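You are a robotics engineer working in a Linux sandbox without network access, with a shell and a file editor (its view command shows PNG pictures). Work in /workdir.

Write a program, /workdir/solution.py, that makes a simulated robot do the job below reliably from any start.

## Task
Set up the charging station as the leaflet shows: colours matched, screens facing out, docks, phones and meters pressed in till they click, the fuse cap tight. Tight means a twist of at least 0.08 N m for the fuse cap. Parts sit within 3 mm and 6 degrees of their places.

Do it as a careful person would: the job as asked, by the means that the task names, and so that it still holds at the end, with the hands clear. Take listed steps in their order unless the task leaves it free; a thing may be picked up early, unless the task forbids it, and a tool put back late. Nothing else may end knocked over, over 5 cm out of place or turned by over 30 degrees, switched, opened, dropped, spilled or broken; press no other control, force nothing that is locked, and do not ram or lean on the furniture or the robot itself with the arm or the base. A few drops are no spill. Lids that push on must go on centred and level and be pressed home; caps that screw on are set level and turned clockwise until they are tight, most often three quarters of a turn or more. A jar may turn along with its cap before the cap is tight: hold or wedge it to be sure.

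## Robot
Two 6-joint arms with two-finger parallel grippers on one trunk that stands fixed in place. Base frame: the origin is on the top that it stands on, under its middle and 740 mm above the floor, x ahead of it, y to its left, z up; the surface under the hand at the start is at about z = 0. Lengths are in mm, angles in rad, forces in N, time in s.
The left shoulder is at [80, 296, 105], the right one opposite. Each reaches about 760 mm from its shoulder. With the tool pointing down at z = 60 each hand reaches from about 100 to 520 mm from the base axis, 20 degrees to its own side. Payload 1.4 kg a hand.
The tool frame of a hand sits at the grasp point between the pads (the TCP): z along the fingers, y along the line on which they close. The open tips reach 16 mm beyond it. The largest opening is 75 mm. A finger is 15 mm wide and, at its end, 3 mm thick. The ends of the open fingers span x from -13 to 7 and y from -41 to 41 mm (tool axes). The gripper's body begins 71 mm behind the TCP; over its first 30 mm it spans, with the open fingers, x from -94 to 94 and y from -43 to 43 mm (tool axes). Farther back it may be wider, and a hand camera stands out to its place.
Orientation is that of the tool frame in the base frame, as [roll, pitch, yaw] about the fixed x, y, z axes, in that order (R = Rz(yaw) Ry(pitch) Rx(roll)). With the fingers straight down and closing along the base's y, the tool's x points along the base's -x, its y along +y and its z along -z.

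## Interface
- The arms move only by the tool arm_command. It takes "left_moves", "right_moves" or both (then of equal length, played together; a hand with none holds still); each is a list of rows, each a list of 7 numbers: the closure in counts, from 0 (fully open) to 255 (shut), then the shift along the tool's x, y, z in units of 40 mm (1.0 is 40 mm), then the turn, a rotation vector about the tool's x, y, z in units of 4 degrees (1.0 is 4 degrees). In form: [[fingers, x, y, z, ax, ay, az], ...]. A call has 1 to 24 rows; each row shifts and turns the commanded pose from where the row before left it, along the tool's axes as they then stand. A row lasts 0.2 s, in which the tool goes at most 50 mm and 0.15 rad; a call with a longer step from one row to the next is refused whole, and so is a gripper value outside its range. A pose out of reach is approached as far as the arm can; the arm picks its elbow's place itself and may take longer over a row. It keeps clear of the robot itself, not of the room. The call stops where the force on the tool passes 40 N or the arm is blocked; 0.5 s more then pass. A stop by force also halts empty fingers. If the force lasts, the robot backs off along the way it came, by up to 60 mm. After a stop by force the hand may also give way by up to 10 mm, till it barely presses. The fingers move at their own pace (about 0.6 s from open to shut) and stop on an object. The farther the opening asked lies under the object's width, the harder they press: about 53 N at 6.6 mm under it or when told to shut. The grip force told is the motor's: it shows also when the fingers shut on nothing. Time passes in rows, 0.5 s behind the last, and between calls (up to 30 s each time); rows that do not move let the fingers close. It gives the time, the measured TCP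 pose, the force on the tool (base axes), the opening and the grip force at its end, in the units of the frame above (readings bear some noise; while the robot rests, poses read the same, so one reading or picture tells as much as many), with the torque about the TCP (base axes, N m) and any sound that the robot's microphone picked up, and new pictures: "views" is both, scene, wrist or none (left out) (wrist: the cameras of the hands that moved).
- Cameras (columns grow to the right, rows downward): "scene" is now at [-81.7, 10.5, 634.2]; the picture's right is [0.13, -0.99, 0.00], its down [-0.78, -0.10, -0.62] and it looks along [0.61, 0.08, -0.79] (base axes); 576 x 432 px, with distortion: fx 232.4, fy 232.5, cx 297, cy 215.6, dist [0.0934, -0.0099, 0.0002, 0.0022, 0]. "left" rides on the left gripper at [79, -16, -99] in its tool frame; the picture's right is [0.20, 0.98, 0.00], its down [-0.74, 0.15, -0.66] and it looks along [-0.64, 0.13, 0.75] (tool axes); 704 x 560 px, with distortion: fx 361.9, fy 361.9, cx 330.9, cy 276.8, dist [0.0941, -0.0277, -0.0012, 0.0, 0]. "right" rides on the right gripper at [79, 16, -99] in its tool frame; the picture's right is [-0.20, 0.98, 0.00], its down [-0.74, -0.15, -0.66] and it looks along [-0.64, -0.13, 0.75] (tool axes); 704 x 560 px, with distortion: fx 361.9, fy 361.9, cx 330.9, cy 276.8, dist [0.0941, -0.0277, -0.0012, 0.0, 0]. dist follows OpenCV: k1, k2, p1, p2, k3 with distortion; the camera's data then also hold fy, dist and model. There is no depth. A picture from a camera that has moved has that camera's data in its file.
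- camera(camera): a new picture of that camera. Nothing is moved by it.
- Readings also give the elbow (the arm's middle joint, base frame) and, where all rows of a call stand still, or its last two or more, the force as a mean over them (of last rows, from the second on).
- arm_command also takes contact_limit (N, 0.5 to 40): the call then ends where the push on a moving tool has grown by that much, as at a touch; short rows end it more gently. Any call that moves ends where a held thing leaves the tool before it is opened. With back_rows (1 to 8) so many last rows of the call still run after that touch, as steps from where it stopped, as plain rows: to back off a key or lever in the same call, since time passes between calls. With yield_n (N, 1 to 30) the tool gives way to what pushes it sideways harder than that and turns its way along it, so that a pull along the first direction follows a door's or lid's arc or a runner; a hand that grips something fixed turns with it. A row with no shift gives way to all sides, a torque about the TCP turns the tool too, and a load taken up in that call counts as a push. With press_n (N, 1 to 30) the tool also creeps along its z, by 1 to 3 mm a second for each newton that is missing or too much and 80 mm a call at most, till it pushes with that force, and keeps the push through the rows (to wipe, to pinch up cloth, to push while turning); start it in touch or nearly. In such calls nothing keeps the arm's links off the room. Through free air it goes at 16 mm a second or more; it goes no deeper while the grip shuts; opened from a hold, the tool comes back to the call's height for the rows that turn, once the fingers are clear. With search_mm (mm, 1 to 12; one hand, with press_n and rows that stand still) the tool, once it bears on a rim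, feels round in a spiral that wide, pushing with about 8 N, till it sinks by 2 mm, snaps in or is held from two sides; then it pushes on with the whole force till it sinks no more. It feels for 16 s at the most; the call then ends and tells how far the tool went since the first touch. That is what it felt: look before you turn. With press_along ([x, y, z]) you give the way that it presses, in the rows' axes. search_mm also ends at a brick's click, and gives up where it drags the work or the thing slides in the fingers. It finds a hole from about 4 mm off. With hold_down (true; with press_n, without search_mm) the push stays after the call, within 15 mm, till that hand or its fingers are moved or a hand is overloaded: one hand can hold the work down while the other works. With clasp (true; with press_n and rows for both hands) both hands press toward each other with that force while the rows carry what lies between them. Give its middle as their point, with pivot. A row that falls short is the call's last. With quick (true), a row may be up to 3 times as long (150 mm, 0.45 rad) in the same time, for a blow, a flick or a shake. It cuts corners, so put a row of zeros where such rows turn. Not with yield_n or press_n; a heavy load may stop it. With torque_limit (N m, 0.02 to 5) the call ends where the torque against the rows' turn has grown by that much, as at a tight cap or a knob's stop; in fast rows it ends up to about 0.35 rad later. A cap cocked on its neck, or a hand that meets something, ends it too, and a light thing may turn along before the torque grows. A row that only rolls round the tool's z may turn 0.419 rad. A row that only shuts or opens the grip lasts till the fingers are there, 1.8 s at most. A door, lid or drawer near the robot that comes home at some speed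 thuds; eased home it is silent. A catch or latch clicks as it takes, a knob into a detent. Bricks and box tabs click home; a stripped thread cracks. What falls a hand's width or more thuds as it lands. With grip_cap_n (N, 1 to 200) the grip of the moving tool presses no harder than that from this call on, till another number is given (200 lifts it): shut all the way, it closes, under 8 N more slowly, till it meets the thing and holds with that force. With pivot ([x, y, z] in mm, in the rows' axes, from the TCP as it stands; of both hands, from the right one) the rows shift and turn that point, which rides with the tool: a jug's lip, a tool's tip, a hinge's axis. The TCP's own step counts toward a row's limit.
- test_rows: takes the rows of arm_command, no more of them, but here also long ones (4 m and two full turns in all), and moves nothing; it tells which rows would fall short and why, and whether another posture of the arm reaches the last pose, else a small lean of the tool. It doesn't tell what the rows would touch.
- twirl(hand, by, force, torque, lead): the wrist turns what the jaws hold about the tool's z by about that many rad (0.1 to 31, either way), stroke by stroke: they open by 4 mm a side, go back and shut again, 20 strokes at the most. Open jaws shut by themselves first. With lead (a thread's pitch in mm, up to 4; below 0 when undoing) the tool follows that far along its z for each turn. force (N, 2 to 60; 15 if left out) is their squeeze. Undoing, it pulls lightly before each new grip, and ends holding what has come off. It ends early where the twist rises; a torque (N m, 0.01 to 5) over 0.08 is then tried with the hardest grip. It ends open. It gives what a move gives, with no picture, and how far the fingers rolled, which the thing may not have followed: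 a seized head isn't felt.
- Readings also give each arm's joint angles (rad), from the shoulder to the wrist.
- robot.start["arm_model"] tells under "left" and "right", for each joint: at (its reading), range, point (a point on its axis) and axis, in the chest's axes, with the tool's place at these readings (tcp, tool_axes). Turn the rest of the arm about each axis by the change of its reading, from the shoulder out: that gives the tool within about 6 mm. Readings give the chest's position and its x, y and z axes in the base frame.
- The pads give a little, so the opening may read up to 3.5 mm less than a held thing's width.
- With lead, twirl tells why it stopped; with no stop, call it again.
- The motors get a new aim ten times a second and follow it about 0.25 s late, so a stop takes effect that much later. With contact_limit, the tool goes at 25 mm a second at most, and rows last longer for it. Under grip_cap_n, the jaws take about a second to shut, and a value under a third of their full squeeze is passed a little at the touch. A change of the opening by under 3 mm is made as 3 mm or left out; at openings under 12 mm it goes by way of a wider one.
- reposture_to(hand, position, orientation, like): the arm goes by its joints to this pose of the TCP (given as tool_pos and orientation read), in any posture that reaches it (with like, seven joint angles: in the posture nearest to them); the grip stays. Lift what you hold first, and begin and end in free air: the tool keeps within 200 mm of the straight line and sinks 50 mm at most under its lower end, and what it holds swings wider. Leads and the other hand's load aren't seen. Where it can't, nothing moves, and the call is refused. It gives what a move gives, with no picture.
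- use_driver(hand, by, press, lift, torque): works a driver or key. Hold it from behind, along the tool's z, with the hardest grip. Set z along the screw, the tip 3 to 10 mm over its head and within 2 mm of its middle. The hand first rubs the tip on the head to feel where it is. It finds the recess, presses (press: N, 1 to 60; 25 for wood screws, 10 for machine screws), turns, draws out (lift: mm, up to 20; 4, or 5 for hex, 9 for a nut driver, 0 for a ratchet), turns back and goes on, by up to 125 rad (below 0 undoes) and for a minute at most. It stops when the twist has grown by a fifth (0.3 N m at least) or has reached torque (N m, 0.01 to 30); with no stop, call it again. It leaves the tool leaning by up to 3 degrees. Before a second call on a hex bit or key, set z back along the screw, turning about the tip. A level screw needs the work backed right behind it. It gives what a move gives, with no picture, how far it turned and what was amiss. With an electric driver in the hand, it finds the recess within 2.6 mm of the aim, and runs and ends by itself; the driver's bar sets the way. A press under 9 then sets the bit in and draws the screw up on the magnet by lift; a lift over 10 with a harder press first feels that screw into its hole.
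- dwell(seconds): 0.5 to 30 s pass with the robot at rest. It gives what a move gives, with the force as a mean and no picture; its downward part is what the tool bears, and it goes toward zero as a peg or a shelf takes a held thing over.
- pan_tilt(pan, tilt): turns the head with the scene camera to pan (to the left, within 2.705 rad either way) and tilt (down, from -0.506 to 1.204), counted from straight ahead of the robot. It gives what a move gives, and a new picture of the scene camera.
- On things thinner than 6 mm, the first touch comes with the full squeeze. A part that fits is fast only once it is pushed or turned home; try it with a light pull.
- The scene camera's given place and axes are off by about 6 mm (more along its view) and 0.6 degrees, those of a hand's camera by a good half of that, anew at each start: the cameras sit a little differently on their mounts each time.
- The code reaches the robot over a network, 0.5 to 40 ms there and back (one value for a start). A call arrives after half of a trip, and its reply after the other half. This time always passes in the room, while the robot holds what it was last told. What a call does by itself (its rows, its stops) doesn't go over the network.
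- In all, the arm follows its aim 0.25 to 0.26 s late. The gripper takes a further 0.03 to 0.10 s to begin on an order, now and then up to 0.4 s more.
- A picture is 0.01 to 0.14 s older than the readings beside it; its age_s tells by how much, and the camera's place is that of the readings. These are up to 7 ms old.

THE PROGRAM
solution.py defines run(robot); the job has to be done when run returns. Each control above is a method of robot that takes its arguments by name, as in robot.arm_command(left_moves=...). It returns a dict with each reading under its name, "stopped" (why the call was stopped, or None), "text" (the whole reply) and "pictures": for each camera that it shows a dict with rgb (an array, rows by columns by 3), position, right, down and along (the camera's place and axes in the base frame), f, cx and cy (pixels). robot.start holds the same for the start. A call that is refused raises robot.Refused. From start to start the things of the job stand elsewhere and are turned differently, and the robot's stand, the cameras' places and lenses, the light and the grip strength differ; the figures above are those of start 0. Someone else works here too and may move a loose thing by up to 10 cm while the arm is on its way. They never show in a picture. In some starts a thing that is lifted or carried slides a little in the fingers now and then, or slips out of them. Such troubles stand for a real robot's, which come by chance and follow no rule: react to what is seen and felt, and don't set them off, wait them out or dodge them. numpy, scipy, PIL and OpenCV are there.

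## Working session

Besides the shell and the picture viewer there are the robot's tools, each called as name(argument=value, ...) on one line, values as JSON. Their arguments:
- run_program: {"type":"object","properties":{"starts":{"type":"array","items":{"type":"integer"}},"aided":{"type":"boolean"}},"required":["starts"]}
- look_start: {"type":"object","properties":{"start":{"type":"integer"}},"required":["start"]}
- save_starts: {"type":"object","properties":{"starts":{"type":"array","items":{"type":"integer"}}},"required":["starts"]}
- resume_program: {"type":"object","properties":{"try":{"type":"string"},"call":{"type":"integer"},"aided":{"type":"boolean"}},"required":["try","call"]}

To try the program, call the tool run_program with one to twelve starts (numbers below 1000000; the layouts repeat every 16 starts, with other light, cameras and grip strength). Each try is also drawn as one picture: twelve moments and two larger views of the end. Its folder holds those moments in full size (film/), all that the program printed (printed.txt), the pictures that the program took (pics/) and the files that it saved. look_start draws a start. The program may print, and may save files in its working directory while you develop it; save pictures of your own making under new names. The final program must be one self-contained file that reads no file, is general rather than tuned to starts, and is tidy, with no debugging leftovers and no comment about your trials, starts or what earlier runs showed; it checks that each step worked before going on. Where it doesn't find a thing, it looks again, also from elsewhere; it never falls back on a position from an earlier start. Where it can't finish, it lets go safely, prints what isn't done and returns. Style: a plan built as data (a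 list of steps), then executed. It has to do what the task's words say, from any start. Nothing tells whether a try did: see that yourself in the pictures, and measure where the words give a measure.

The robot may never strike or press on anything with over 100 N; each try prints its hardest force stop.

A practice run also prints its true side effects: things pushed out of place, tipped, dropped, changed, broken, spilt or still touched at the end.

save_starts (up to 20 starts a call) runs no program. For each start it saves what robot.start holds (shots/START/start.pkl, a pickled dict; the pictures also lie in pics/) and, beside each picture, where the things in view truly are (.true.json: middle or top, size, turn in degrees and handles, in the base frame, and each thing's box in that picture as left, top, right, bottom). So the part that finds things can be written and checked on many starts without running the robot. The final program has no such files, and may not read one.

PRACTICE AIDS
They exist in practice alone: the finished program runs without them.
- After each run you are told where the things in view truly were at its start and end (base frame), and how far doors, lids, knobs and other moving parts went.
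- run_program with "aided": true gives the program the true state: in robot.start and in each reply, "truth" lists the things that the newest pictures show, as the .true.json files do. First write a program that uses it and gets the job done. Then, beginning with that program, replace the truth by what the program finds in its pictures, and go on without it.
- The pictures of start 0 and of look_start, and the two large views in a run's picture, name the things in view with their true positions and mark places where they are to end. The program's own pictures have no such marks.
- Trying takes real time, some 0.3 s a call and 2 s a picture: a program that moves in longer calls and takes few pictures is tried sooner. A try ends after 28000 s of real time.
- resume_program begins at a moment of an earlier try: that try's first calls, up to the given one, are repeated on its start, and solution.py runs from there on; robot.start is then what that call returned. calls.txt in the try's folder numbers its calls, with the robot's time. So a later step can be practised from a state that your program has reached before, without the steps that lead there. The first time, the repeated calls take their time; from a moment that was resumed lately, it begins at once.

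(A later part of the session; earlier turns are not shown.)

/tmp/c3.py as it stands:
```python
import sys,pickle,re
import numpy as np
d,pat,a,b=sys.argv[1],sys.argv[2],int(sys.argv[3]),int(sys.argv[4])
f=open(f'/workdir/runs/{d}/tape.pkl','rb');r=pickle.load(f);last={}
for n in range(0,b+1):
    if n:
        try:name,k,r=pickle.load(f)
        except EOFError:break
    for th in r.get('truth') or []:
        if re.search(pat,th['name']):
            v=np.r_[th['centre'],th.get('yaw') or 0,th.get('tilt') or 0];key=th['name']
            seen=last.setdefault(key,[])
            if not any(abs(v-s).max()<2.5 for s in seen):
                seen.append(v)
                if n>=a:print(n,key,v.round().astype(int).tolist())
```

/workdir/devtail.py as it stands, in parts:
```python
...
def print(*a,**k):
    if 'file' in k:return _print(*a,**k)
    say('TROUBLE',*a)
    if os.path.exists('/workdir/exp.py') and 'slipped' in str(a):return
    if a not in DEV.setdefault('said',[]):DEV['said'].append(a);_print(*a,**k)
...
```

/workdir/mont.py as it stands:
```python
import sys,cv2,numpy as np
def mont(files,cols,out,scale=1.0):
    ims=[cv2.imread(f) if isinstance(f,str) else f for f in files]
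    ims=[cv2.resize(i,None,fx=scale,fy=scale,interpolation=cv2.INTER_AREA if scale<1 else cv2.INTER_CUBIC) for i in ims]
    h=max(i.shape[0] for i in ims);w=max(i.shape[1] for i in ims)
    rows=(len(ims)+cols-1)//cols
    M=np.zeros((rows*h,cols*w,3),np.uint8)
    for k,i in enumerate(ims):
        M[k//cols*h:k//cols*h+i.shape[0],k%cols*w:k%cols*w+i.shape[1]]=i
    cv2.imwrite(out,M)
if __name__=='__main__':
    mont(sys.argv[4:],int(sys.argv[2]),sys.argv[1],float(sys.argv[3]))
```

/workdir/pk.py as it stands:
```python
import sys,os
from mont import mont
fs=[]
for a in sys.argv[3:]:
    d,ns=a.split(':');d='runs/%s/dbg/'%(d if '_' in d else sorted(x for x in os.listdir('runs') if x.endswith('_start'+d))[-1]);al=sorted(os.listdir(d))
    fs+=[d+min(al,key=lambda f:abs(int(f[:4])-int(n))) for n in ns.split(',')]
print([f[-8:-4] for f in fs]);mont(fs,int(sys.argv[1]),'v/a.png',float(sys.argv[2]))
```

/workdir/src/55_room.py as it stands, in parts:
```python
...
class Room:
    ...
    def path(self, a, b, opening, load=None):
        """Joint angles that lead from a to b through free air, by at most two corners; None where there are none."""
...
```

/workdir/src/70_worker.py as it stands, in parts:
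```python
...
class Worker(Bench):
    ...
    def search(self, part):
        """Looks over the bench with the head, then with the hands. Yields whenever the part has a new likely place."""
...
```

```bash
cd /workdir && grep -nE "STEP|ROUTE|TROUBLE|TEXT|LOST" runs/034_start119/log.txt | tail -14 | cut -c1-220; echo; sed -n 478,520p runs/034_start123/log.txt | cut -c1-200
```

```text
324: 387.4 #204 STEP the yellow bay's back rest
325: 387.4 #204 ROUTE back rest [ 420.31 -151.55    8.16] 30 [('right', 't44 z54 w50', array([465.47,  83.28])), ('left', 't28 z68 w50', array([463.13, 239.26]))]
378: 432.6 #233 ROUTE back rest [465.45  83.17  15.19] 1 [('left', 't28 z68 w50', array([463.22, 239.38]))]
419: 470.4 #256 STEP the green bay's back rest
420: 470.4 #256 ROUTE back rest [ 458.7  -129.28    8.65] 30 [('right', 't64 z68 w50', array([464.35, 161.36]))]
538: 549.1 #305 TROUBLE the back rest gave way beside its seat; trying another way
741: 680.3 #412 TROUBLE the back rest did not go into its seat; trying another way
958: 816.0 #518 TROUBLE the back rest did not go into its seat; trying another way
1139: 920.2 #600 TROUBLE the back rest did not go into its seat; trying another way
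1362:1029.6 #687 TROUBLE the back rest did not go into its seat; trying another way
1363:1029.6 #687 TROUBLE the way to the seat of the back rest is blocked; trying another way
1364:1029.6 #687 TROUBLE the way to the seat of the back rest is blocked; trying another way
1429:1053.4 #699 TROUBLE ile "solution.py", line 1737, in blobs
1437:1053.4 #699 TROUBLE clock 1053 calls 699 cpu 57

 533.8 #291     move l 0.2 err [-1.5  -0.92 -2.62] dq [ 2.  5.  2.  2. -1.  3.] lag [ -8.  14.  13. -15. -10. -14.] 
 535.0 #292     move l 0.1 err [-1.25 -0.8  -0.56] dq [ 2.  0.  1.  3. -1.  0.] lag [ -9.  18.  14. -17.  -2. -11.] 
 535.0 #292    held True 145 0.79 [-0.47 -0.08 -0.25  0.1   0.39 -0.07]
 535.0 #292    fit station ok 509 0.99 [-0.22 -0.41 -0.79  0.26  0.08  0.13]
 535.0 #292   miss [-1.43 -0.42 14.6  -0.07  0.51 -0.26] depth 8.5 F [-0.4 -0.3  0.5]
 535.0 #292       sight [18. -9.  4.] [-1.4  -0.39  6.11]
 536.1 #293       sight [17.  0.  2.] [ 1.07 -0.63  6.65]
 536.1 #293       sight [31. -3.  2.] [ 1.07 -0.63 11.65]
 537.6 #294     lower [-0.08 -0.43 -2.53] F [-1.1  0.5  1.3]
 537.6 #294    held True 108 0.81 [-2.5  -0.64 -4.45 -1.18  6.02 -1.23]
 537.6 #294    fit station ok 491 0.96 [-0.78 -0.59 -0.51  0.08  0.2  -0.04]
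 537.6 #294   miss [-2.23 -0.51  1.72 -0.79  7.16 -1.3 ] depth 8.5 F [-1.1  0.5  1.3]
 541.0 #295     move l 0.1 err [-0.32 -0.11 -0.89] dq [-0.  1.  2. -2. -2.  1.] lag [  6. -18.  13. -13.  12.   9.] 
 542.1 #296     press 6 [-1.42  0.36 -3.18] F [1.3 0.6 6.7] 
 543.2 #297     press 10 [-2.14  0.97 -4.86] F [ 0.6  0.4 13.7] 
 544.4 #298     press 14 [-4.17  1.37 -6.11] F [ 1.5  0.2 19.9] 
 545.5 #299     press 18 [ -7.09   2.06 -11.72] F [ 0.6  0.8 20.6] 
 546.7 #300     press 22 [ -8.02   2.04 -12.31] F [ 2.1 -0.1 26. ] 
 547.8 #301     press 26 [ -8.9    2.03 -12.75] F [ 2.   0.5 31.2] 
 549.0 #302     press 30 [ -9.68   2.18 -13.11] F [ 0.7  1.  33.6] 
 550.3 #303    TEXT arm_command stopped in row 3 (left hand): the arm was blocked; the commanded pose is now the measured one ['stopped in row 3 (left hand): the arm was blocked; the commanded pose is
 550.3 #303     press 34 [-1.66 -0.37 -4.76] F [-1.6  0.7  4. ] stopped in row 3 (left hand): the arm was blocked; the commanded pose is now the measured one
 552.5 #304    TEXT arm_command stopped in row 9 (left hand): the force on the tool passed its limit at 43 N (the readings are from after the stop); the commanded pose is now the measured one ['stoppe
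 552.5 #304     press 38 [-2.52  0.04 -5.36] F [-0.5  0.7  3.7] stopped in row 9 (left hand): the force on the tool passed its limit at 43 N (the readings are from after the stop); the commanded pose 
 555.8 #305     press 33.5 [-1.5  -0.84 -3.55] F [-0.1 -0.3  3.5] 
 556.6 #307    held True 103 0.81 [ 0.14 -0.02 -0.05 -0.19  0.02 -0.38]
 556.6 #307    fit station ok 463 0.91 [-1.46 -1.17 -1.11  0.14  0.14 -0.12]
 556.6 #307   miss [-0.11 -0.18 -2.55 -0.56  0.12 -0.7 ] depth 8.5 F [-0.6  0.1  1.3]
 558.5 #309     fingers 51.1 50.9 0.1
 560.4 #310     move l 0.17 err [1.52 0.7  0.6 ] dq [-3. -1.  2. -8.  1.  2.] lag [  9. -15. -17.  21.  10.   8.] 
 560.4 #310    fit station ok 423 1.00 [ 0.36  0.83 -0.08  0.08 -0.06  0.14]
 560.4 #310    fit red dock ok 88 0.82 [ 0.74  0.15 -0.78 -0.01 -0.08  0.74]
 560.4 #310 ROUTE red dock [453.22 199.76  29.07] -1 [('left', 't36 z25 w40', array([453.05, 199.73]))]
 562.7 #312     move l 1.0 err [ 0.47 -0.42 -0.62] dq [ 0.  4. -3.  0. -1.  1.] lag [ -7.  13. -13.  13. -10.   0.] 
 562.7 #312    fit station ok 455 0.98 [ 0.04  1.   -0.51  0.21  0.07  0.12]
 562.7 #312    fit red dock ok 89 0.79 [ 0.63  0.19 -0.28  0.11 -0.45  0.79]
 564.2 #313     move l 0.3 err [ 0.44 -1.02  0.36] dq [ 2.  4. -7.  6.  1.  3.] lag [ -8.  13.  22. -20.  10. -14.] 
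 565.3 #314     move l 0.13 err [-0.77 -1.8  -0.4 ] dq [ 4.  1. -2.  3. -2.  5.] lag [-10.  16.   1. -18.  -9. -15.] 
 565.3 #314    fit station ok 468 0.97 [ 0.   -0.71 -0.   -0.    0.05  0.06]
 565.3 #314    fit red dock ok 131 0.76 [ 0.67 -0.01 -0.15 -0.3   0.59 -0.19]
 566.4 #315     move l 0.2 err [-0.82 -1.02 -0.69] dq [ 2. -2.  6. -5. -1.  1.] lag [ -8.  19.   9.  -9. -10. -11.] 
 567.9 #316     fingers 0 39.1 53.5
 569.2 #317     move l 0.15 err [ 0.74 -0.59  0.7 ] dq [ 1. -1. -0. -3.  1.  0.] lag [ -3. -17. -15.  16.  -2.  -0.] 
```

```bash
cd /workdir && python pk.py 3 0.62 034_start119:261 034_start119:265 034_start119:272 034_start119:279 034_start119:281 034_start119:292 2>&1 | tail -3; python /tmp/c3.py 034_start119 'rest|rack' 256 420 2>&1 | head -70 | cut -c1-200
```

```text
['0260', '0265', '0272', '0279', '0281', '0292']
265 back rest [451, -136, 67, -60, 2]
266 back rest [451, -136, 80, -60, 2]
267 back rest [451, -136, 91, -60, 2]
269 back rest [447, -136, 91, -59, 3]
271 back rest [447, -136, 83, -59, 3]
272 back rest [448, -138, 76, -59, 3]
281 back rest [442, -140, 51, -60, 0]
281 back rest [481, -118, 51, -60, 0]
283 back rest [443, -140, 63, -60, 1]
285 back rest [450, -138, 84, -59, 3]
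290 back rest [448, -137, 69, -59, 2]
303 back rest [456, -134, 69, -59, 5]
306 back rest [455, -134, 92, -59, 5]
308 back rest [466, -124, 93, -55, 6]
310 back rest [466, -126, 85, -56, 5]
311 back rest [467, -126, 77, -56, 5]
313 back rest [467, -126, 69, -56, 5]
316 back rest [468, -126, 82, -56, 5]
318 back rest [474, -120, 84, -54, 6]
318 back rest [484, -116, 50, -60, 6]
319 back rest [473, -120, 74, -54, 6]
326 back rest [475, -122, 70, -55, 5]
330 back rest [475, -121, 81, -55, 6]
332 back rest [476, -119, 71, -54, 7]
332 back rest [487, -113, 50, -58, 6]
344 back rest [478, -120, 81, -53, 6]
349 back rest [479, -120, 73, -54, 7]
354 back rest [479, -120, 70, -54, 6]
372 back rest [481, -119, 82, -53, 7]
385 back rest [482, -120, 85, -54, 6]
387 back rest [484, -117, 70, -54, 6]
387 back rest [491, -109, 50, -55, 6]
390 back rest [488, -118, 71, -54, 6]
398 back rest [489, -118, 83, -54, 6]
400 back rest [488, -117, 78, -53, 6]
404 back rest [493, -106, 50, -54, 6]
405 back rest [488, -115, 72, -52, 6]
412 back rest [490, -114, 82, -52, 6]
414 back rest [499, -111, 82, -51, 7]
414 back rest [500, -100, 50, -51, 6]
416 back rest [498, -110, 74, -50, 7]
417 back rest [500, -108, 71, -50, 7]
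417 back rest [502, -96, 50, -49, 6]
419 back rest [499, -108, 71, -46, 7]
```

View /workdir/v/a.png

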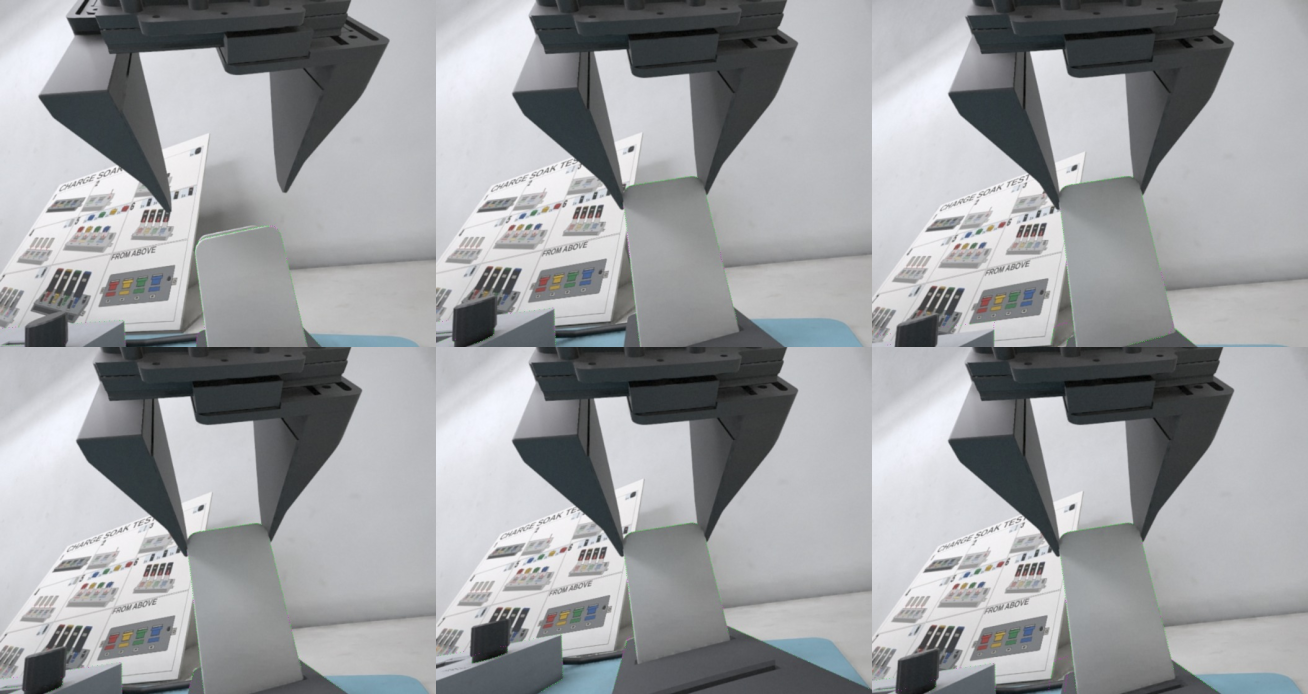

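```bash
cd /workdir && cat slides.py | head -30; cat > /tmp/sl2.py <<'EOF'
import re,glob,os
import numpy as np
for d in sorted(glob.glob('/workdir/runs/02[7-9]_*')+glob.glob('/workdir/runs/03[3-9]_*')):
    if os.path.exists(d+'/exp.py') or not os.path.exists(d+'/log.txt'):continue
    part=None;since=None;ev=[];tc=0
    for l in open(d+'/log.txt'):
        m=re.match(r'\s*([\d.]+) #(\d+) (.*)',l)
        if not m:continue
        t,n,x=float(m[1]),int(m[2]),m[3]
        if x.startswith('ROUTE'):part=x[6:x.index('[')].strip();since=None;low=False;tl=re.search(r"'(t\d+)",x)[1]
        if 'fingers 0 ' in x:since=(n,t);low=False
        if 'lower' in x:low=True
        if 'held True' in x and since:
            v=np.array(re.search(r'\[(.*)\]',x)[1].split(),float)
            if abs(v[2])>4.5 and not low:ev.append('%s %s +%d calls %.0fs dz %.0f'%(part,tl,n-since[0],t-since[1],v[2]))
        if 'left the tool' in x and since:ev.append('SLIP %s %s +%d calls %.1fs %s'%(part,tl,n-since[0],t-since[1],re.search(r'row \d+',x)[0]))
    if ev:print(os.path.basename(d),'; '.join(ev))
EOF
python /tmp/sl2.py | cut -c1-330
```

```text
import sys,pickle,re,glob,os
import numpy as np
from scipy.spatial.transform import Rotation as Ro
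tot={}
for d in sorted(sum([glob.glob('runs/%s_*'%a) for a in sys.argv[1:]],[])):
    if not os.path.exists(d+'/tape.pkl'):continue
    f=open(d+'/tape.pkl','rb');r=pickle.load(f);known=[];held={};n=0;out=[]
    if not r.get('truth'):continue
    while n<700:
        try:name,k,r=pickle.load(f)
        except EOFError:break
        n+=1
        if 'left_orientation' not in r:continue
        for s in('left','right'):
            R=Ro.from_euler('xyz',r[s+'_orientation']).as_matrix();p=np.array(r[s+'_tool_pos'])
            grip=r[s+'_grip_force']>35 and r[s+'_finger_gap']>3
            if not grip:held.pop(s,None);continue
            if s not in held:
                g=r[s+'_finger_gap'];kind='phone' if g>54 else 'rest' if g>45 else 'dock' if g>25.5 else 'meter' if g>22 else 'cap' if g>15 else 'fuse'
                c=min([t for t in known if t['name'].endswith(kind)],key=lambda t:np.linalg.norm(np.array(t['centre'])-p),default=None)
                if c is None or np.linalg.norm(np.array(c['centre'])-p)>70:continue
                held[s]=[c['name'],np.array(c['centre'])-p,R,n,c.get('tilt')or 0];tot[c['name'].split()[-1]]=tot.get(c['name'].split()[-1],0)+1;continue
            h=held[s]
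            c=min([t for t in r.get('truth') or [] if t['name']==h[0]],key=lambda t:np.linalg.norm(np.array(t['centre'])-p),default=None)
            if c is None or np.linalg.norm(np.array(c['centre'])-p)>90:continue
            v=np.array(c['centre'])-p;dv=v-R@h[2].T@h[1]
            if dv[2]<-5 and n-h[3]<5:out.append('%s#%d+%d dz%.0f'%(h[0].split()[-1],n,n-h[3],dv[2]))
            h[1],h[2]=v,R
        if r.get('truth'):known=r['truth']
    if out:print(d[5:],' | '.join(out)[:300])
027_start33 SLIP fuse cap t16 +84 calls 129.8s row 11; SLIP back rest t40 +4 calls 8.3s row 16
027_start34 back rest t48 +6 calls 10s dz -5
027_start36 SLIP green dock t36 +4 calls 7.3s row 16; SLIP red phone t28 +1 calls 2.1s row 7
027_start42 blue phone t60 +1 calls 2s dz 5
027_start44 blue phone t36 +6 calls 13s dz -7
027_start47 yellow phone t28 +6 calls 11s dz -7
028_start33 blue phone t52 +4 calls 9s dz -6; meter t32 +4 calls 6s dz -12
028_start35 back rest t52 +3 calls 8s dz -5; SLIP yellow dock t32 +2 calls 2.7s row 3; yellow phone t28 +3 calls 7s dz -5
028_start46 SLIP yellow dock t24 +6 calls 15.4s row 4
028_start47 meter t40 +1 calls 1s dz -8
029_start58 green dock t28 +4 calls 7s dz -5
029_start59 SLIP red dock t32 +5 calls 8.4s row 6
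029_start60 green dock t44 +5 calls 12s dz -10
029_start63 SLIP blue dock t24 +5 calls 12.8s row 6; green phone t24 +3 calls 7s dz -6
033_start112 SLIP red dock t36 +3 calls 7.8s row 23; blue dock t32 +1 calls 1s dz 7
033_start115 green dock t20 +1 calls 1s dz 6; green dock t36 +1 calls 1s dz 6
033_start116 green dock t36 +1 calls 1s dz 6
033_start117 fuse cap t24 +1 calls 1s dz 5; fuse cap t24 +2 calls 2s dz 10; fuse cap t24 +5 calls 9s dz 8
033_start120 back rest t28 +1 calls 2s dz 8; back rest t28 +3 calls 6s dz 10; back rest t28 +6 calls 9s dz 9; yellow dock t32 +1 calls 1s dz 6; blue dock t28 +1 calls 1s dz 7
033_start127 fuse cap t32 +1 calls 1s dz 14; green dock t32 +1 calls 1s dz 5
034_start119 back rest t64 +1 calls 2s dz -14
034_start122 fuse t20 +6 calls 8s dz -6
034_start123 fuse cap t24 +1 calls 1s dz 10
034_start124 red dock t24 +4 calls 9s dz 5
034_start129 blue phone t60 +1 calls 2s dz -5
034_start135 SLIP yellow dock t32 +2 calls 2.6s row 3; SLIP blue phone t32 +3 calls 5.6s row 5
```

View /workdir/runs/034_start135/film.png

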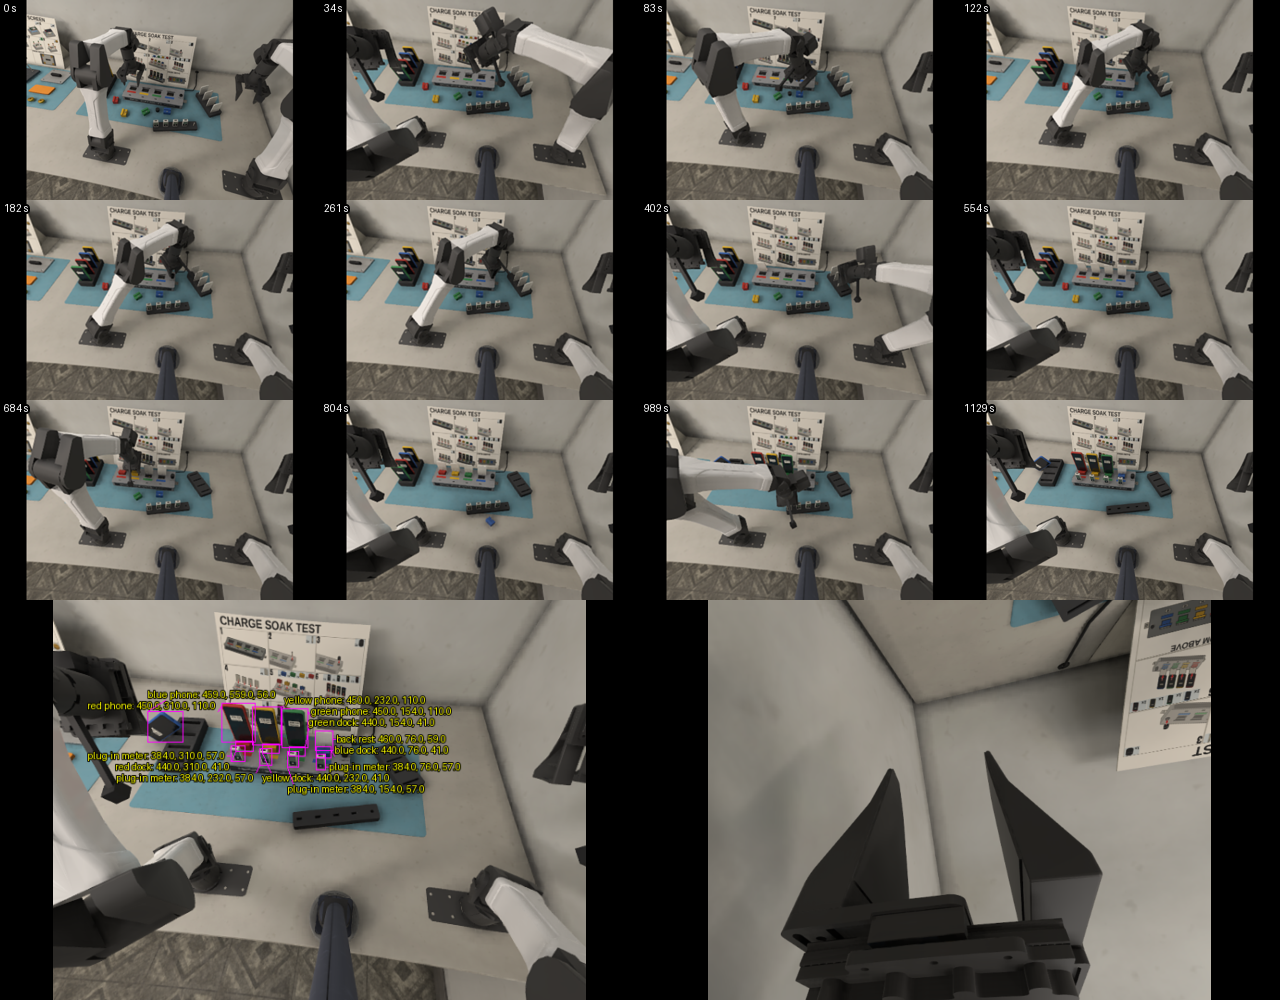

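```bash
cd /workdir && cat src/30_models.py src/55_room.py | cut -c1-170
```

```text
# ---------------------------------------------------------------- what the things look like

# A part's frame has its origin in the middle of its foot; set in place, x points away from the robot.
# The station's frame lies on its top, in the middle of the row of coloured labels.
MAT, MAT_EDGE, STATION_TOP = 2.0, -186.0, 36.4
BAYS = dict(zip(COLOURS, (117.0, 39.0, -39.0, -117.0)))
HOLDER = (31.0, -181.0)
HOLES = {"rest": (50.62, 2.25, 25.32, 0.95), "dock": (31.0, 14.22, 20.17, 0.95), "meter": (-25.0, 2.37, 6.13, 1.3)}


def hole_marks(kind, bay):
    x, deep, wide, chamfer = HOLES[kind]
    return frame_marks((x, BAYS[bay], 0), deep * X, wide * Y, "dark", chamfer)


def label(bay):
    return box(7, (BAYS[bay] - 27, BAYS[bay] + 27), 0.1)


LABELS = Shape([], [m for bay, y in BAYS.items() for m in frame_marks((0, y, 0), 7 * X, 27 * Y, bay)])
HOUSING = Shape([slab(2, (19.2, -18.1, -17.2), 62.3, 180, 17.2, 6.2, 0.4, "any")],
                frame_marks((-43.07, -18.1, -17.4), 10.8 * Z, 165 * Y, "dark"))
FUSE_HOLDER = Shape([drum(9.85, (0, 4), "dark", HOLDER), drum(5.85, (4, 9.5), "dark", HOLDER)])
MOUTHS = Shape([], [m for bay in BAYS for kind in HOLES for m in hole_marks(kind, bay)])
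STATION = LABELS + HOUSING + FUSE_HOLDER + MOUTHS
LEAFLET = Shape([Solid([(x + back, y, z) for x, z in ((0, 0), (160, 258))
                        for y in (-213, 213) for back in (0, 2)], "light")])


def dock_shape(colour):
    return Shape([box(14, 20, (0, 20.1), colour, 0.95), box((-14, -3.2), 20, (18, 26.2), colour, 0.95),
                  slab(2, (10, 0, 23.3), 1.25, 4, 3.2, 1, 0, "not " + colour)])


def phone_shape(colour):
    return Shape([slab(0, (0, 0, 62), 29, 62, 5, 8.4, 1, colour)],
                 frame_marks((-5, 0, 62), 58 * Z, 25.75 * Y, "not " + colour, corner=6)
                 + frame_marks((-5, 0, 85.6), 8.2 * Z, 15.3 * Y, "light"))


REST = Shape([slab(0, (0, 0, 42.5), 25, 42.5, 2, 6.5, 0.5, "any")])
METER = Shape([slab(0, (0, 0, 36.85), 12, 25.25, 6.05, 2.1, 0.9, "any"), box(2.25, 6, (0, 13))],
              frame_marks((-6.05, 0, 35.87), 19.59 * Z, 9.66 * Y, "dark")
              + frame_marks((-6.05, 0, 43.24), 9.58 * Z, 8.1 * Y, "light")
              + frame_marks((0, 0, 62.1), 2.25 * X, 6.12 * Y, "dark"))
FUSE = Shape([drum(3.07, (0, 32), "any", sides=12)],
             ring_marks(3.1, 32, "any", on_top=True) + ring_marks(3.07, 26.3, "any") + ring_marks(3.07, 5.7, "any"))
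CAP = Shape([Solid(np.r_[drum(10.95, (0, 18.7)).points, drum(9.6, (0, 20)).points], "dark")])

# Each rack: its half length, half width and height, and the feet of the things in it.
RACKS = {
    "phone": ((101, 40, 30), [(52 * k - 78, 0, 6) for k in range(4)]),
    "rest": ((84.3, 34.5, 26), [(44 * k - 66, 0, 6) for k in range(4)]),
    "meter": ((22, 113, 20), [(0, 96 - 48 * k, 8) for k in range(4)] + [(0, -96, 6)]),
}


def rack_shape(kind):
    a, b, h = RACKS[kind][0]
    return Shape([slab(2, (0, 0, h / 2), a, b, h / 2, 5, 0.8, "dark")])


@functools.lru_cache
def finger_shape(opening):
    """Both fingers, from the tips to where they stop tapering, in the tool frame."""
    tip = [(6.2, 0, 13.6), (6.2, 2.7, 13.6), (-5.45, 0, 13.9), (-5.45, 2.7, 13.9)]
    knee = [(x, y, -10.2) for x in (5.35, -24.55) for y in (0, 7.4)]
    root = [(x, y, -48) for x in (5.8, -49) for y in (0, 22.4)]
    return Shape([Solid([(x, side * (y + opening / 2), z) for x, y, z in part], "dark")
                  for side in (-1, 1) for part in (tip + knee, knee + root)])


PALM = Shape([box((-94, 8), 90, (-105, -44))])


# ---------------------------------------------------------------- things, seats and free space

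FREE, BENCH_TOP = 14.0, 1.2
FACES = [np.eye(3), *(rot(axis, way * np.pi / 2) for axis in (Y, X) for way in (-1, 1)), rot(Y, np.pi)]


def block(x, y, z, T=np.eye(4)):
    """A box between the given bounds, as the pose of its middle and its half sizes."""
    low, high = np.array([x, y, z], float).T
    return T @ pose((low + high) / 2), (high - low) / 2


def depth_in(P, T, half):
    """How far points lie outside a box (below 0: inside)."""
    d = abs((P - T[:3, 3].astype(P.dtype)) @ T[:3, :3].astype(P.dtype)) - half.astype(P.dtype)
    out = np.maximum(d, 0)
    within = np.minimum(np.maximum(np.maximum(d[..., 0], d[..., 1]), d[..., 2]), 0)
    return np.sqrt(np.einsum("...k,...k", out, out)) + within


def skin(T, half, spacing, radius=0.0):
    """Balls (x, y, z, radius) over the surface of a box."""
    grid = np.array(list(itertools.product(*[np.linspace(-1, 1, int(2 * h / spacing) + 2) for h in half])))
    P = apply(T, grid[abs(grid).max(1) == 1] * half)
    return np.c_[P, np.full(len(P), radius)]


@functools.lru_cache
def hand_balls(side, opening):
    """Groups of balls that cover a hand: each finger, the body and the camera."""
    finger = []
    for z in np.arange(16, -60, -4.5):
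        far = np.interp(-z, (-16, 10, 25, 37, 45, 52, 58), (-7, -25, -39, -52, -67, -84, -95))
        thick, spare = np.interp(-z, (-16, 10, 48, 60), (3, 7.5, 19, 21)), np.interp(-z, (0, 60), (0, 2))
        finger += [(x, thick + opening / 2, z, spare) for x in np.linspace(far, 7, int((7 - far) / 7) + 2)]
        finger += [(far, y + opening / 2, z, spare) for y in np.arange(0, thick - 1, 5)] + [(7, opening / 2, z, 0)]
    body = skin(*block((-89, 3), (-38, 38), (-100, -68)), 13, 9)
    camera = np.array([87, -16 if side == "left" else 16, -108, 26.0])
    stalk = np.linspace((-20, 0, -130, 15), camera - (0, 0, 0, 11), 7)
    motor = [(-44, 0, z, 42) for z in (-115, -140, -166)]
    return [np.array(finger), np.array(finger) * (1, -1, 1, 1), body, np.r_[[camera], stalk, motor]]


@functools.lru_cache
def guard_balls(side, opening):
    """The balls round a hand that the robot itself keeps off the arm's own foot and upper arm."""
    finger = [(0, 2, 10, 17), (0, 2, -15, 17), (0, 10, -50, 24), (-40, 10, -50, 24), (-85, 10, -55, 24)]
    body = [(87, -16 if side == "left" else 16, -103, 29), (35, 0, -116, 20), (-44, 0, -140, 26)]
    return np.array([(x, s * (y + opening / 2), z, r) for x, y, z, r in finger for s in (-1, 1)]
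                    + [(x, y, -84, 14) for x in (-80, -44, -8) for y in (-30, 30)] + body)


def off_line(P, a, b):
    """How far points lie from the stretch between a and b."""
    share = np.clip(((P - a) * (b - a)).sum(-1) / norm(b - a) ** 2, 0, 1)
    return norm(P - a - share[..., None] * (b - a))


class Thing:
    """Anything on the bench.

    T is its pose (None while unknown), seat what it stands in, trail where it was picked up and hunches the poses
    that pictures have hinted at.
    """

    def __init__(self, name, kind, shape):
        self.name, self.kind, self.shape = name, kind, shape
        self.T = self.seat = None
        self.trail, self.hunches = [], []
        self.blocks = [block(*np.c_[solid.points.min(0), solid.points.max(0)]) for solid in shape.solids]
        if kind == "leaflet":
            self.blocks = [block((-3, 60), (-218, 218), (0, 306), pose(R=rot(Y, np.radians(31.8))))]
        self.corners = np.concatenate([solid.points for solid in shape.solids])
        self.middle = (self.corners.min(0) + self.corners.max(0)) / 2
        self.radius = norm(self.corners - self.middle).max()
        self.balls = np.concatenate([skin(T, half, self.radius / 8 + 2) for T, half in self.blocks])
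        self.roughness = spread(0.1, 0.06) if kind == "station" else spread(0.3, np.degrees(0.3 / self.radius))


class Seat:
    """A place for a part on a base thing (None: the bench).

    The hand sets the part in by depth; let go, it sinks by drop. The way in is narrow from the height mouth down.
    A part is to end in its home.
    """

    def __init__(self, base, offset, depth=0.0, play=spread((1.5, 1.5, 0.5), (1, 1, 3)), home=False, clicks=False,
                 drop=0.0, mouth=None):
        self.base, self.offset, self.depth, self.play = base, offset, depth, play
        self.home, self.clicks, self.drop, self.mouth = home, clicks, drop, mouth or depth

    @property
    def T(self):
        return self.base.T @ self.offset if self.base else self.offset

    def but(self, **changes):
        other = copy.copy(self)
        vars(other).update(changes)
        return other

    def turned(self, yaw):
        return self.but(offset=self.offset @ pose(R=rot(Z, yaw)))

    def loosely(self):
        """The same place for a part that is not pressed home."""
        short = 2.0 * self.clicks
        return self.but(offset=shifted(self.offset, short * Z), depth=self.depth - short, mouth=self.mouth - short,
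                        home=False, clicks=False)

    def same(self, other):
        return other is not None and other.base is self.base and norm(other.offset[:2, 3] - self.offset[:2, 3]) < 1


def at_home(part):
    return part.seat is not None and part.seat.home


def face_of(T):
    """Of the ways that a part can lie, the one nearest to a pose."""
    return max(FACES, key=lambda face: face[2] @ T[2, :3])


def resting(part, R, spot, yaw):
    """The pose of a part that is turned by R and then by yaw, and touches the ground at a spot."""
    R = rot(Z, yaw) @ R
    return pose(spot - np.r_[R[:2] @ part.middle, (part.corners @ R[2]).min()], R)


class Room:
    """What an arm has to keep off. The fixed parts are given from the station, which stands among them."""

    AROUND_STATION = [block((-900, 900), (-900, 900), (-200, -STATION_TOP + MAT)),
                      block((330, 500), (-900, 900), (-50, 900)), block((-900, 500), (-800, -630), (-50, 900)),
                      block((-250, 330), (520, 900), (-50, 70)), block((130, 330), (500, 900), (-50, 230)),
                      block((5, 35), (-218, 182), (-40, -26))]
    AROUND_ROBOT = [block((-130, 55), (-50, 50), (0, 700)), block((10, 105), (255, 345), (0, 140)),
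                    block((10, 105), (-345, -255), (0, 140))]

    def __init__(self, arm, other_hand, things, survey):
        self.arm, station = arm, things[0]
        self.blocks = [(None, station.T @ T, half) for T, half in self.AROUND_STATION]
        self.blocks += [(None, T, half) for T, half in self.AROUND_ROBOT]
        self.blocks.append((None, *block((-100, 115), (-70, 70), (-215, 20), other_hand)))
        for thing in things:
            if thing.T is not None:
                grow = np.clip(1.5 * survey.sway(thing, station) - 3, 0, 20) * np.array([1, 1, 0.2])
                self.blocks += [(thing, thing.T @ T, half + grow) for T, half in thing.blocks]

    def with_thing(self, thing, T):
        """The same room with one thing elsewhere."""
        room = copy.copy(self)
        room.blocks = [b for b in self.blocks if b[0] is not thing] + [(thing, T @ B, half) for B, half in thing.blocks]
        return room

    def distance(self, T, balls, without=(), limit=40.0, floor=True):
        """How far a group of balls, at each of the poses T, stays from everything (up to a limit)."""
        out = np.full(len(T), limit)
        middle = (balls[:, :3].min(0) + balls[:, :3].max(0)) / 2
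        centres, size = T[:, :3, :3] @ middle + T[:, :3, 3], (norm(balls[:, :3] - middle) + balls[:, 3]).max()
        P = (balls[:, :3] @ T[:, :3, :3].transpose(0, 2, 1) + T[:, None, :3, 3]).astype(np.float32)
        for thing, place, half in self.blocks[not floor:]:
            if thing is None or thing not in without:
                near = depth_in(centres, place, half) < size + out
                if near.any():
                    out[near] = np.minimum(out[near], (depth_in(P[near], place, half) - balls[:, 3]).min(1))
        return out

    def off_itself(self, q, opening):
        """How far the hand stays from where the robot would halt it for its own arm's sake."""
        T, joints, _ = self.arm.chain.forward(self.arm.motor_angles(q))
        balls, foot = guard_balls(self.arm.side, round(opening)), joints[0, 0] * (1, 1, 0)
        P = balls[:, :3] @ T[:, :3, :3].transpose(0, 2, 1) + T[:, None, :3, 3]
        off = np.minimum(off_line(P, foot, foot + 82 * Z) - 66, off_line(P, joints[:, [1]], joints[:, [2]]) - 38)
        return (off - balls[:, 3]).min(1)

    def push_lacking(self, q, point, opening):
        """By how many N a push down on a point falls short, because its aim comes too near the arm itself."""
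        _, joints, axes = self.arm.chain.forward(q)
        give = np.cross(point - joints, axes)[..., 2] / 1000 * (1 / STIFFNESS + SAG)
        halted = [self.off_itself(q + force * give, opening) < 0 for force in range(10, 35, 4)]
        return 4 * np.logical_or.accumulate(halted).sum(0)

    def clearance(self, q, opening, load=None, without=()):
        """How far the arm stays from everything. load: a part and its pose in the hand."""
        T, joints, _ = self.arm.chain.forward(q)
        without = (*without, load[0]) if load else without
        out = np.min([self.distance(T, balls, without) for balls in hand_balls(self.arm.side, round(opening))], 0)
        links = np.stack([joints[:, 2], (joints[:, 2] + joints[:, 3]) / 2, joints[:, 3], joints[:, 4]], 1)
        out = np.minimum(out, np.min([depth_in(links, place, half) for _, place, half in self.blocks], (0, 2)) - 42)
        out = np.minimum(out, self.off_itself(q, opening))
        return np.minimum(out, self.distance(T @ load[1], load[0].balls, without)) if load else out

    def way_out(self, T, opening, load=None, rise=0.0, least=1.0):
        """Tool poses that lead from T, first straight up by rise, into free air; None where there are none."""
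        start = shifted(T, rise * Z)
        if rise:
            q, margin = self.arm.solve([shifted(T, h * Z) for h in np.linspace(0, rise, 4)])
            if margin.min() < 0.01 or self.clearance(q, opening, without=load[:1] if load else ()).min() < least:
                return None
        back = unit((T[:3, 0] - T[:3, 2]) * (1, 1, 0))
        ways = unit([Z, Z + 0.5 * back, -T[:3, 2], Z + 1.2 * back, 0.3 * Z + back])
        lengths = np.arange(0, 130, 6.0)
        q, margin = self.arm.solve([shifted(start, way * length) for way in ways for length in lengths])
        clear = np.where(margin > 0.01, self.clearance(q, opening, load), -9).reshape(len(ways), -1)
        fine = np.minimum.accumulate(clear, 1) >= np.minimum(least, clear[:, :1] - 0.3)
        cost = np.where(fine & (clear > FREE + 2), lengths + 8 * np.arange(len(ways))[:, None], np.inf)
        way, length = np.unravel_index(cost.argmin(), cost.shape)
        found = np.isfinite(cost.min()) and clear[0, 0] > least - 3
        return [start, shifted(start, ways[way] * lengths[length])] if found else None

    def passable(self, a, b, opening, load, least):
        count = int(travel(a, b) / 14) + 2
        return all(self.clearance(np.linspace(a, b, count)[part], opening, load).min() > least
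                   for part in (slice(count // 2 % 6, None, 6), slice(None)))

    def path(self, a, b, opening, load=None):
        """Joint angles that lead from a to b through free air, by at most two corners; None where there are none."""
        least = min(FREE, self.clearance([a, b], opening, load).min() - 2)
        if self.passable(a, b, opening, load, least):
            return [b]
        chance, count = np.random.default_rng(0), 260
        T = self.arm.chain.forward(a + (b - a) * chance.uniform(-0.2, 1.2, (count, 1)).clip(0, 1))[0]
        T[:, :3, 3] += chance.normal((-0.6, 0, 1), 0.9, (count, 3)) * chance.uniform(20, 110, (count, 1))
        q, margin = self.arm.solve(T)
        q = np.r_[q[margin > 0.03], self.arm.parked + chance.normal(0, 0.3, (30, 6))]
        q = q[(self.clearance(q, opening, load) > FREE + 8) & (self.arm.chain.margin(q) > 0.03)]
        q = q[np.argsort(travel(a, q) + travel(q, b))]
        first, last = [], []
        for corner in q[:90]:
            ends = [self.passable(corner, end, opening, load, least) for end in (a, b)]
            if all(ends):
                return [corner, b]
            pairs = [(corner, other) for other in last if ends[0]] + [(other, corner) for other in first if ends[1]]
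            for one, two in sorted(pairs, key=lambda pair: travel(*pair))[:3]:
                if self.passable(one, two, opening, load, least):
                    return [one, two, b]
            first, last = first + [corner] * ends[0], last + [corner] * ends[1]
        return None


def travel(a, b):
    """Roughly how far the hand goes between two sets of joint angles, in mm."""
    return norm((b - a) * (450, 420, 380, 260, 200, 130))
```

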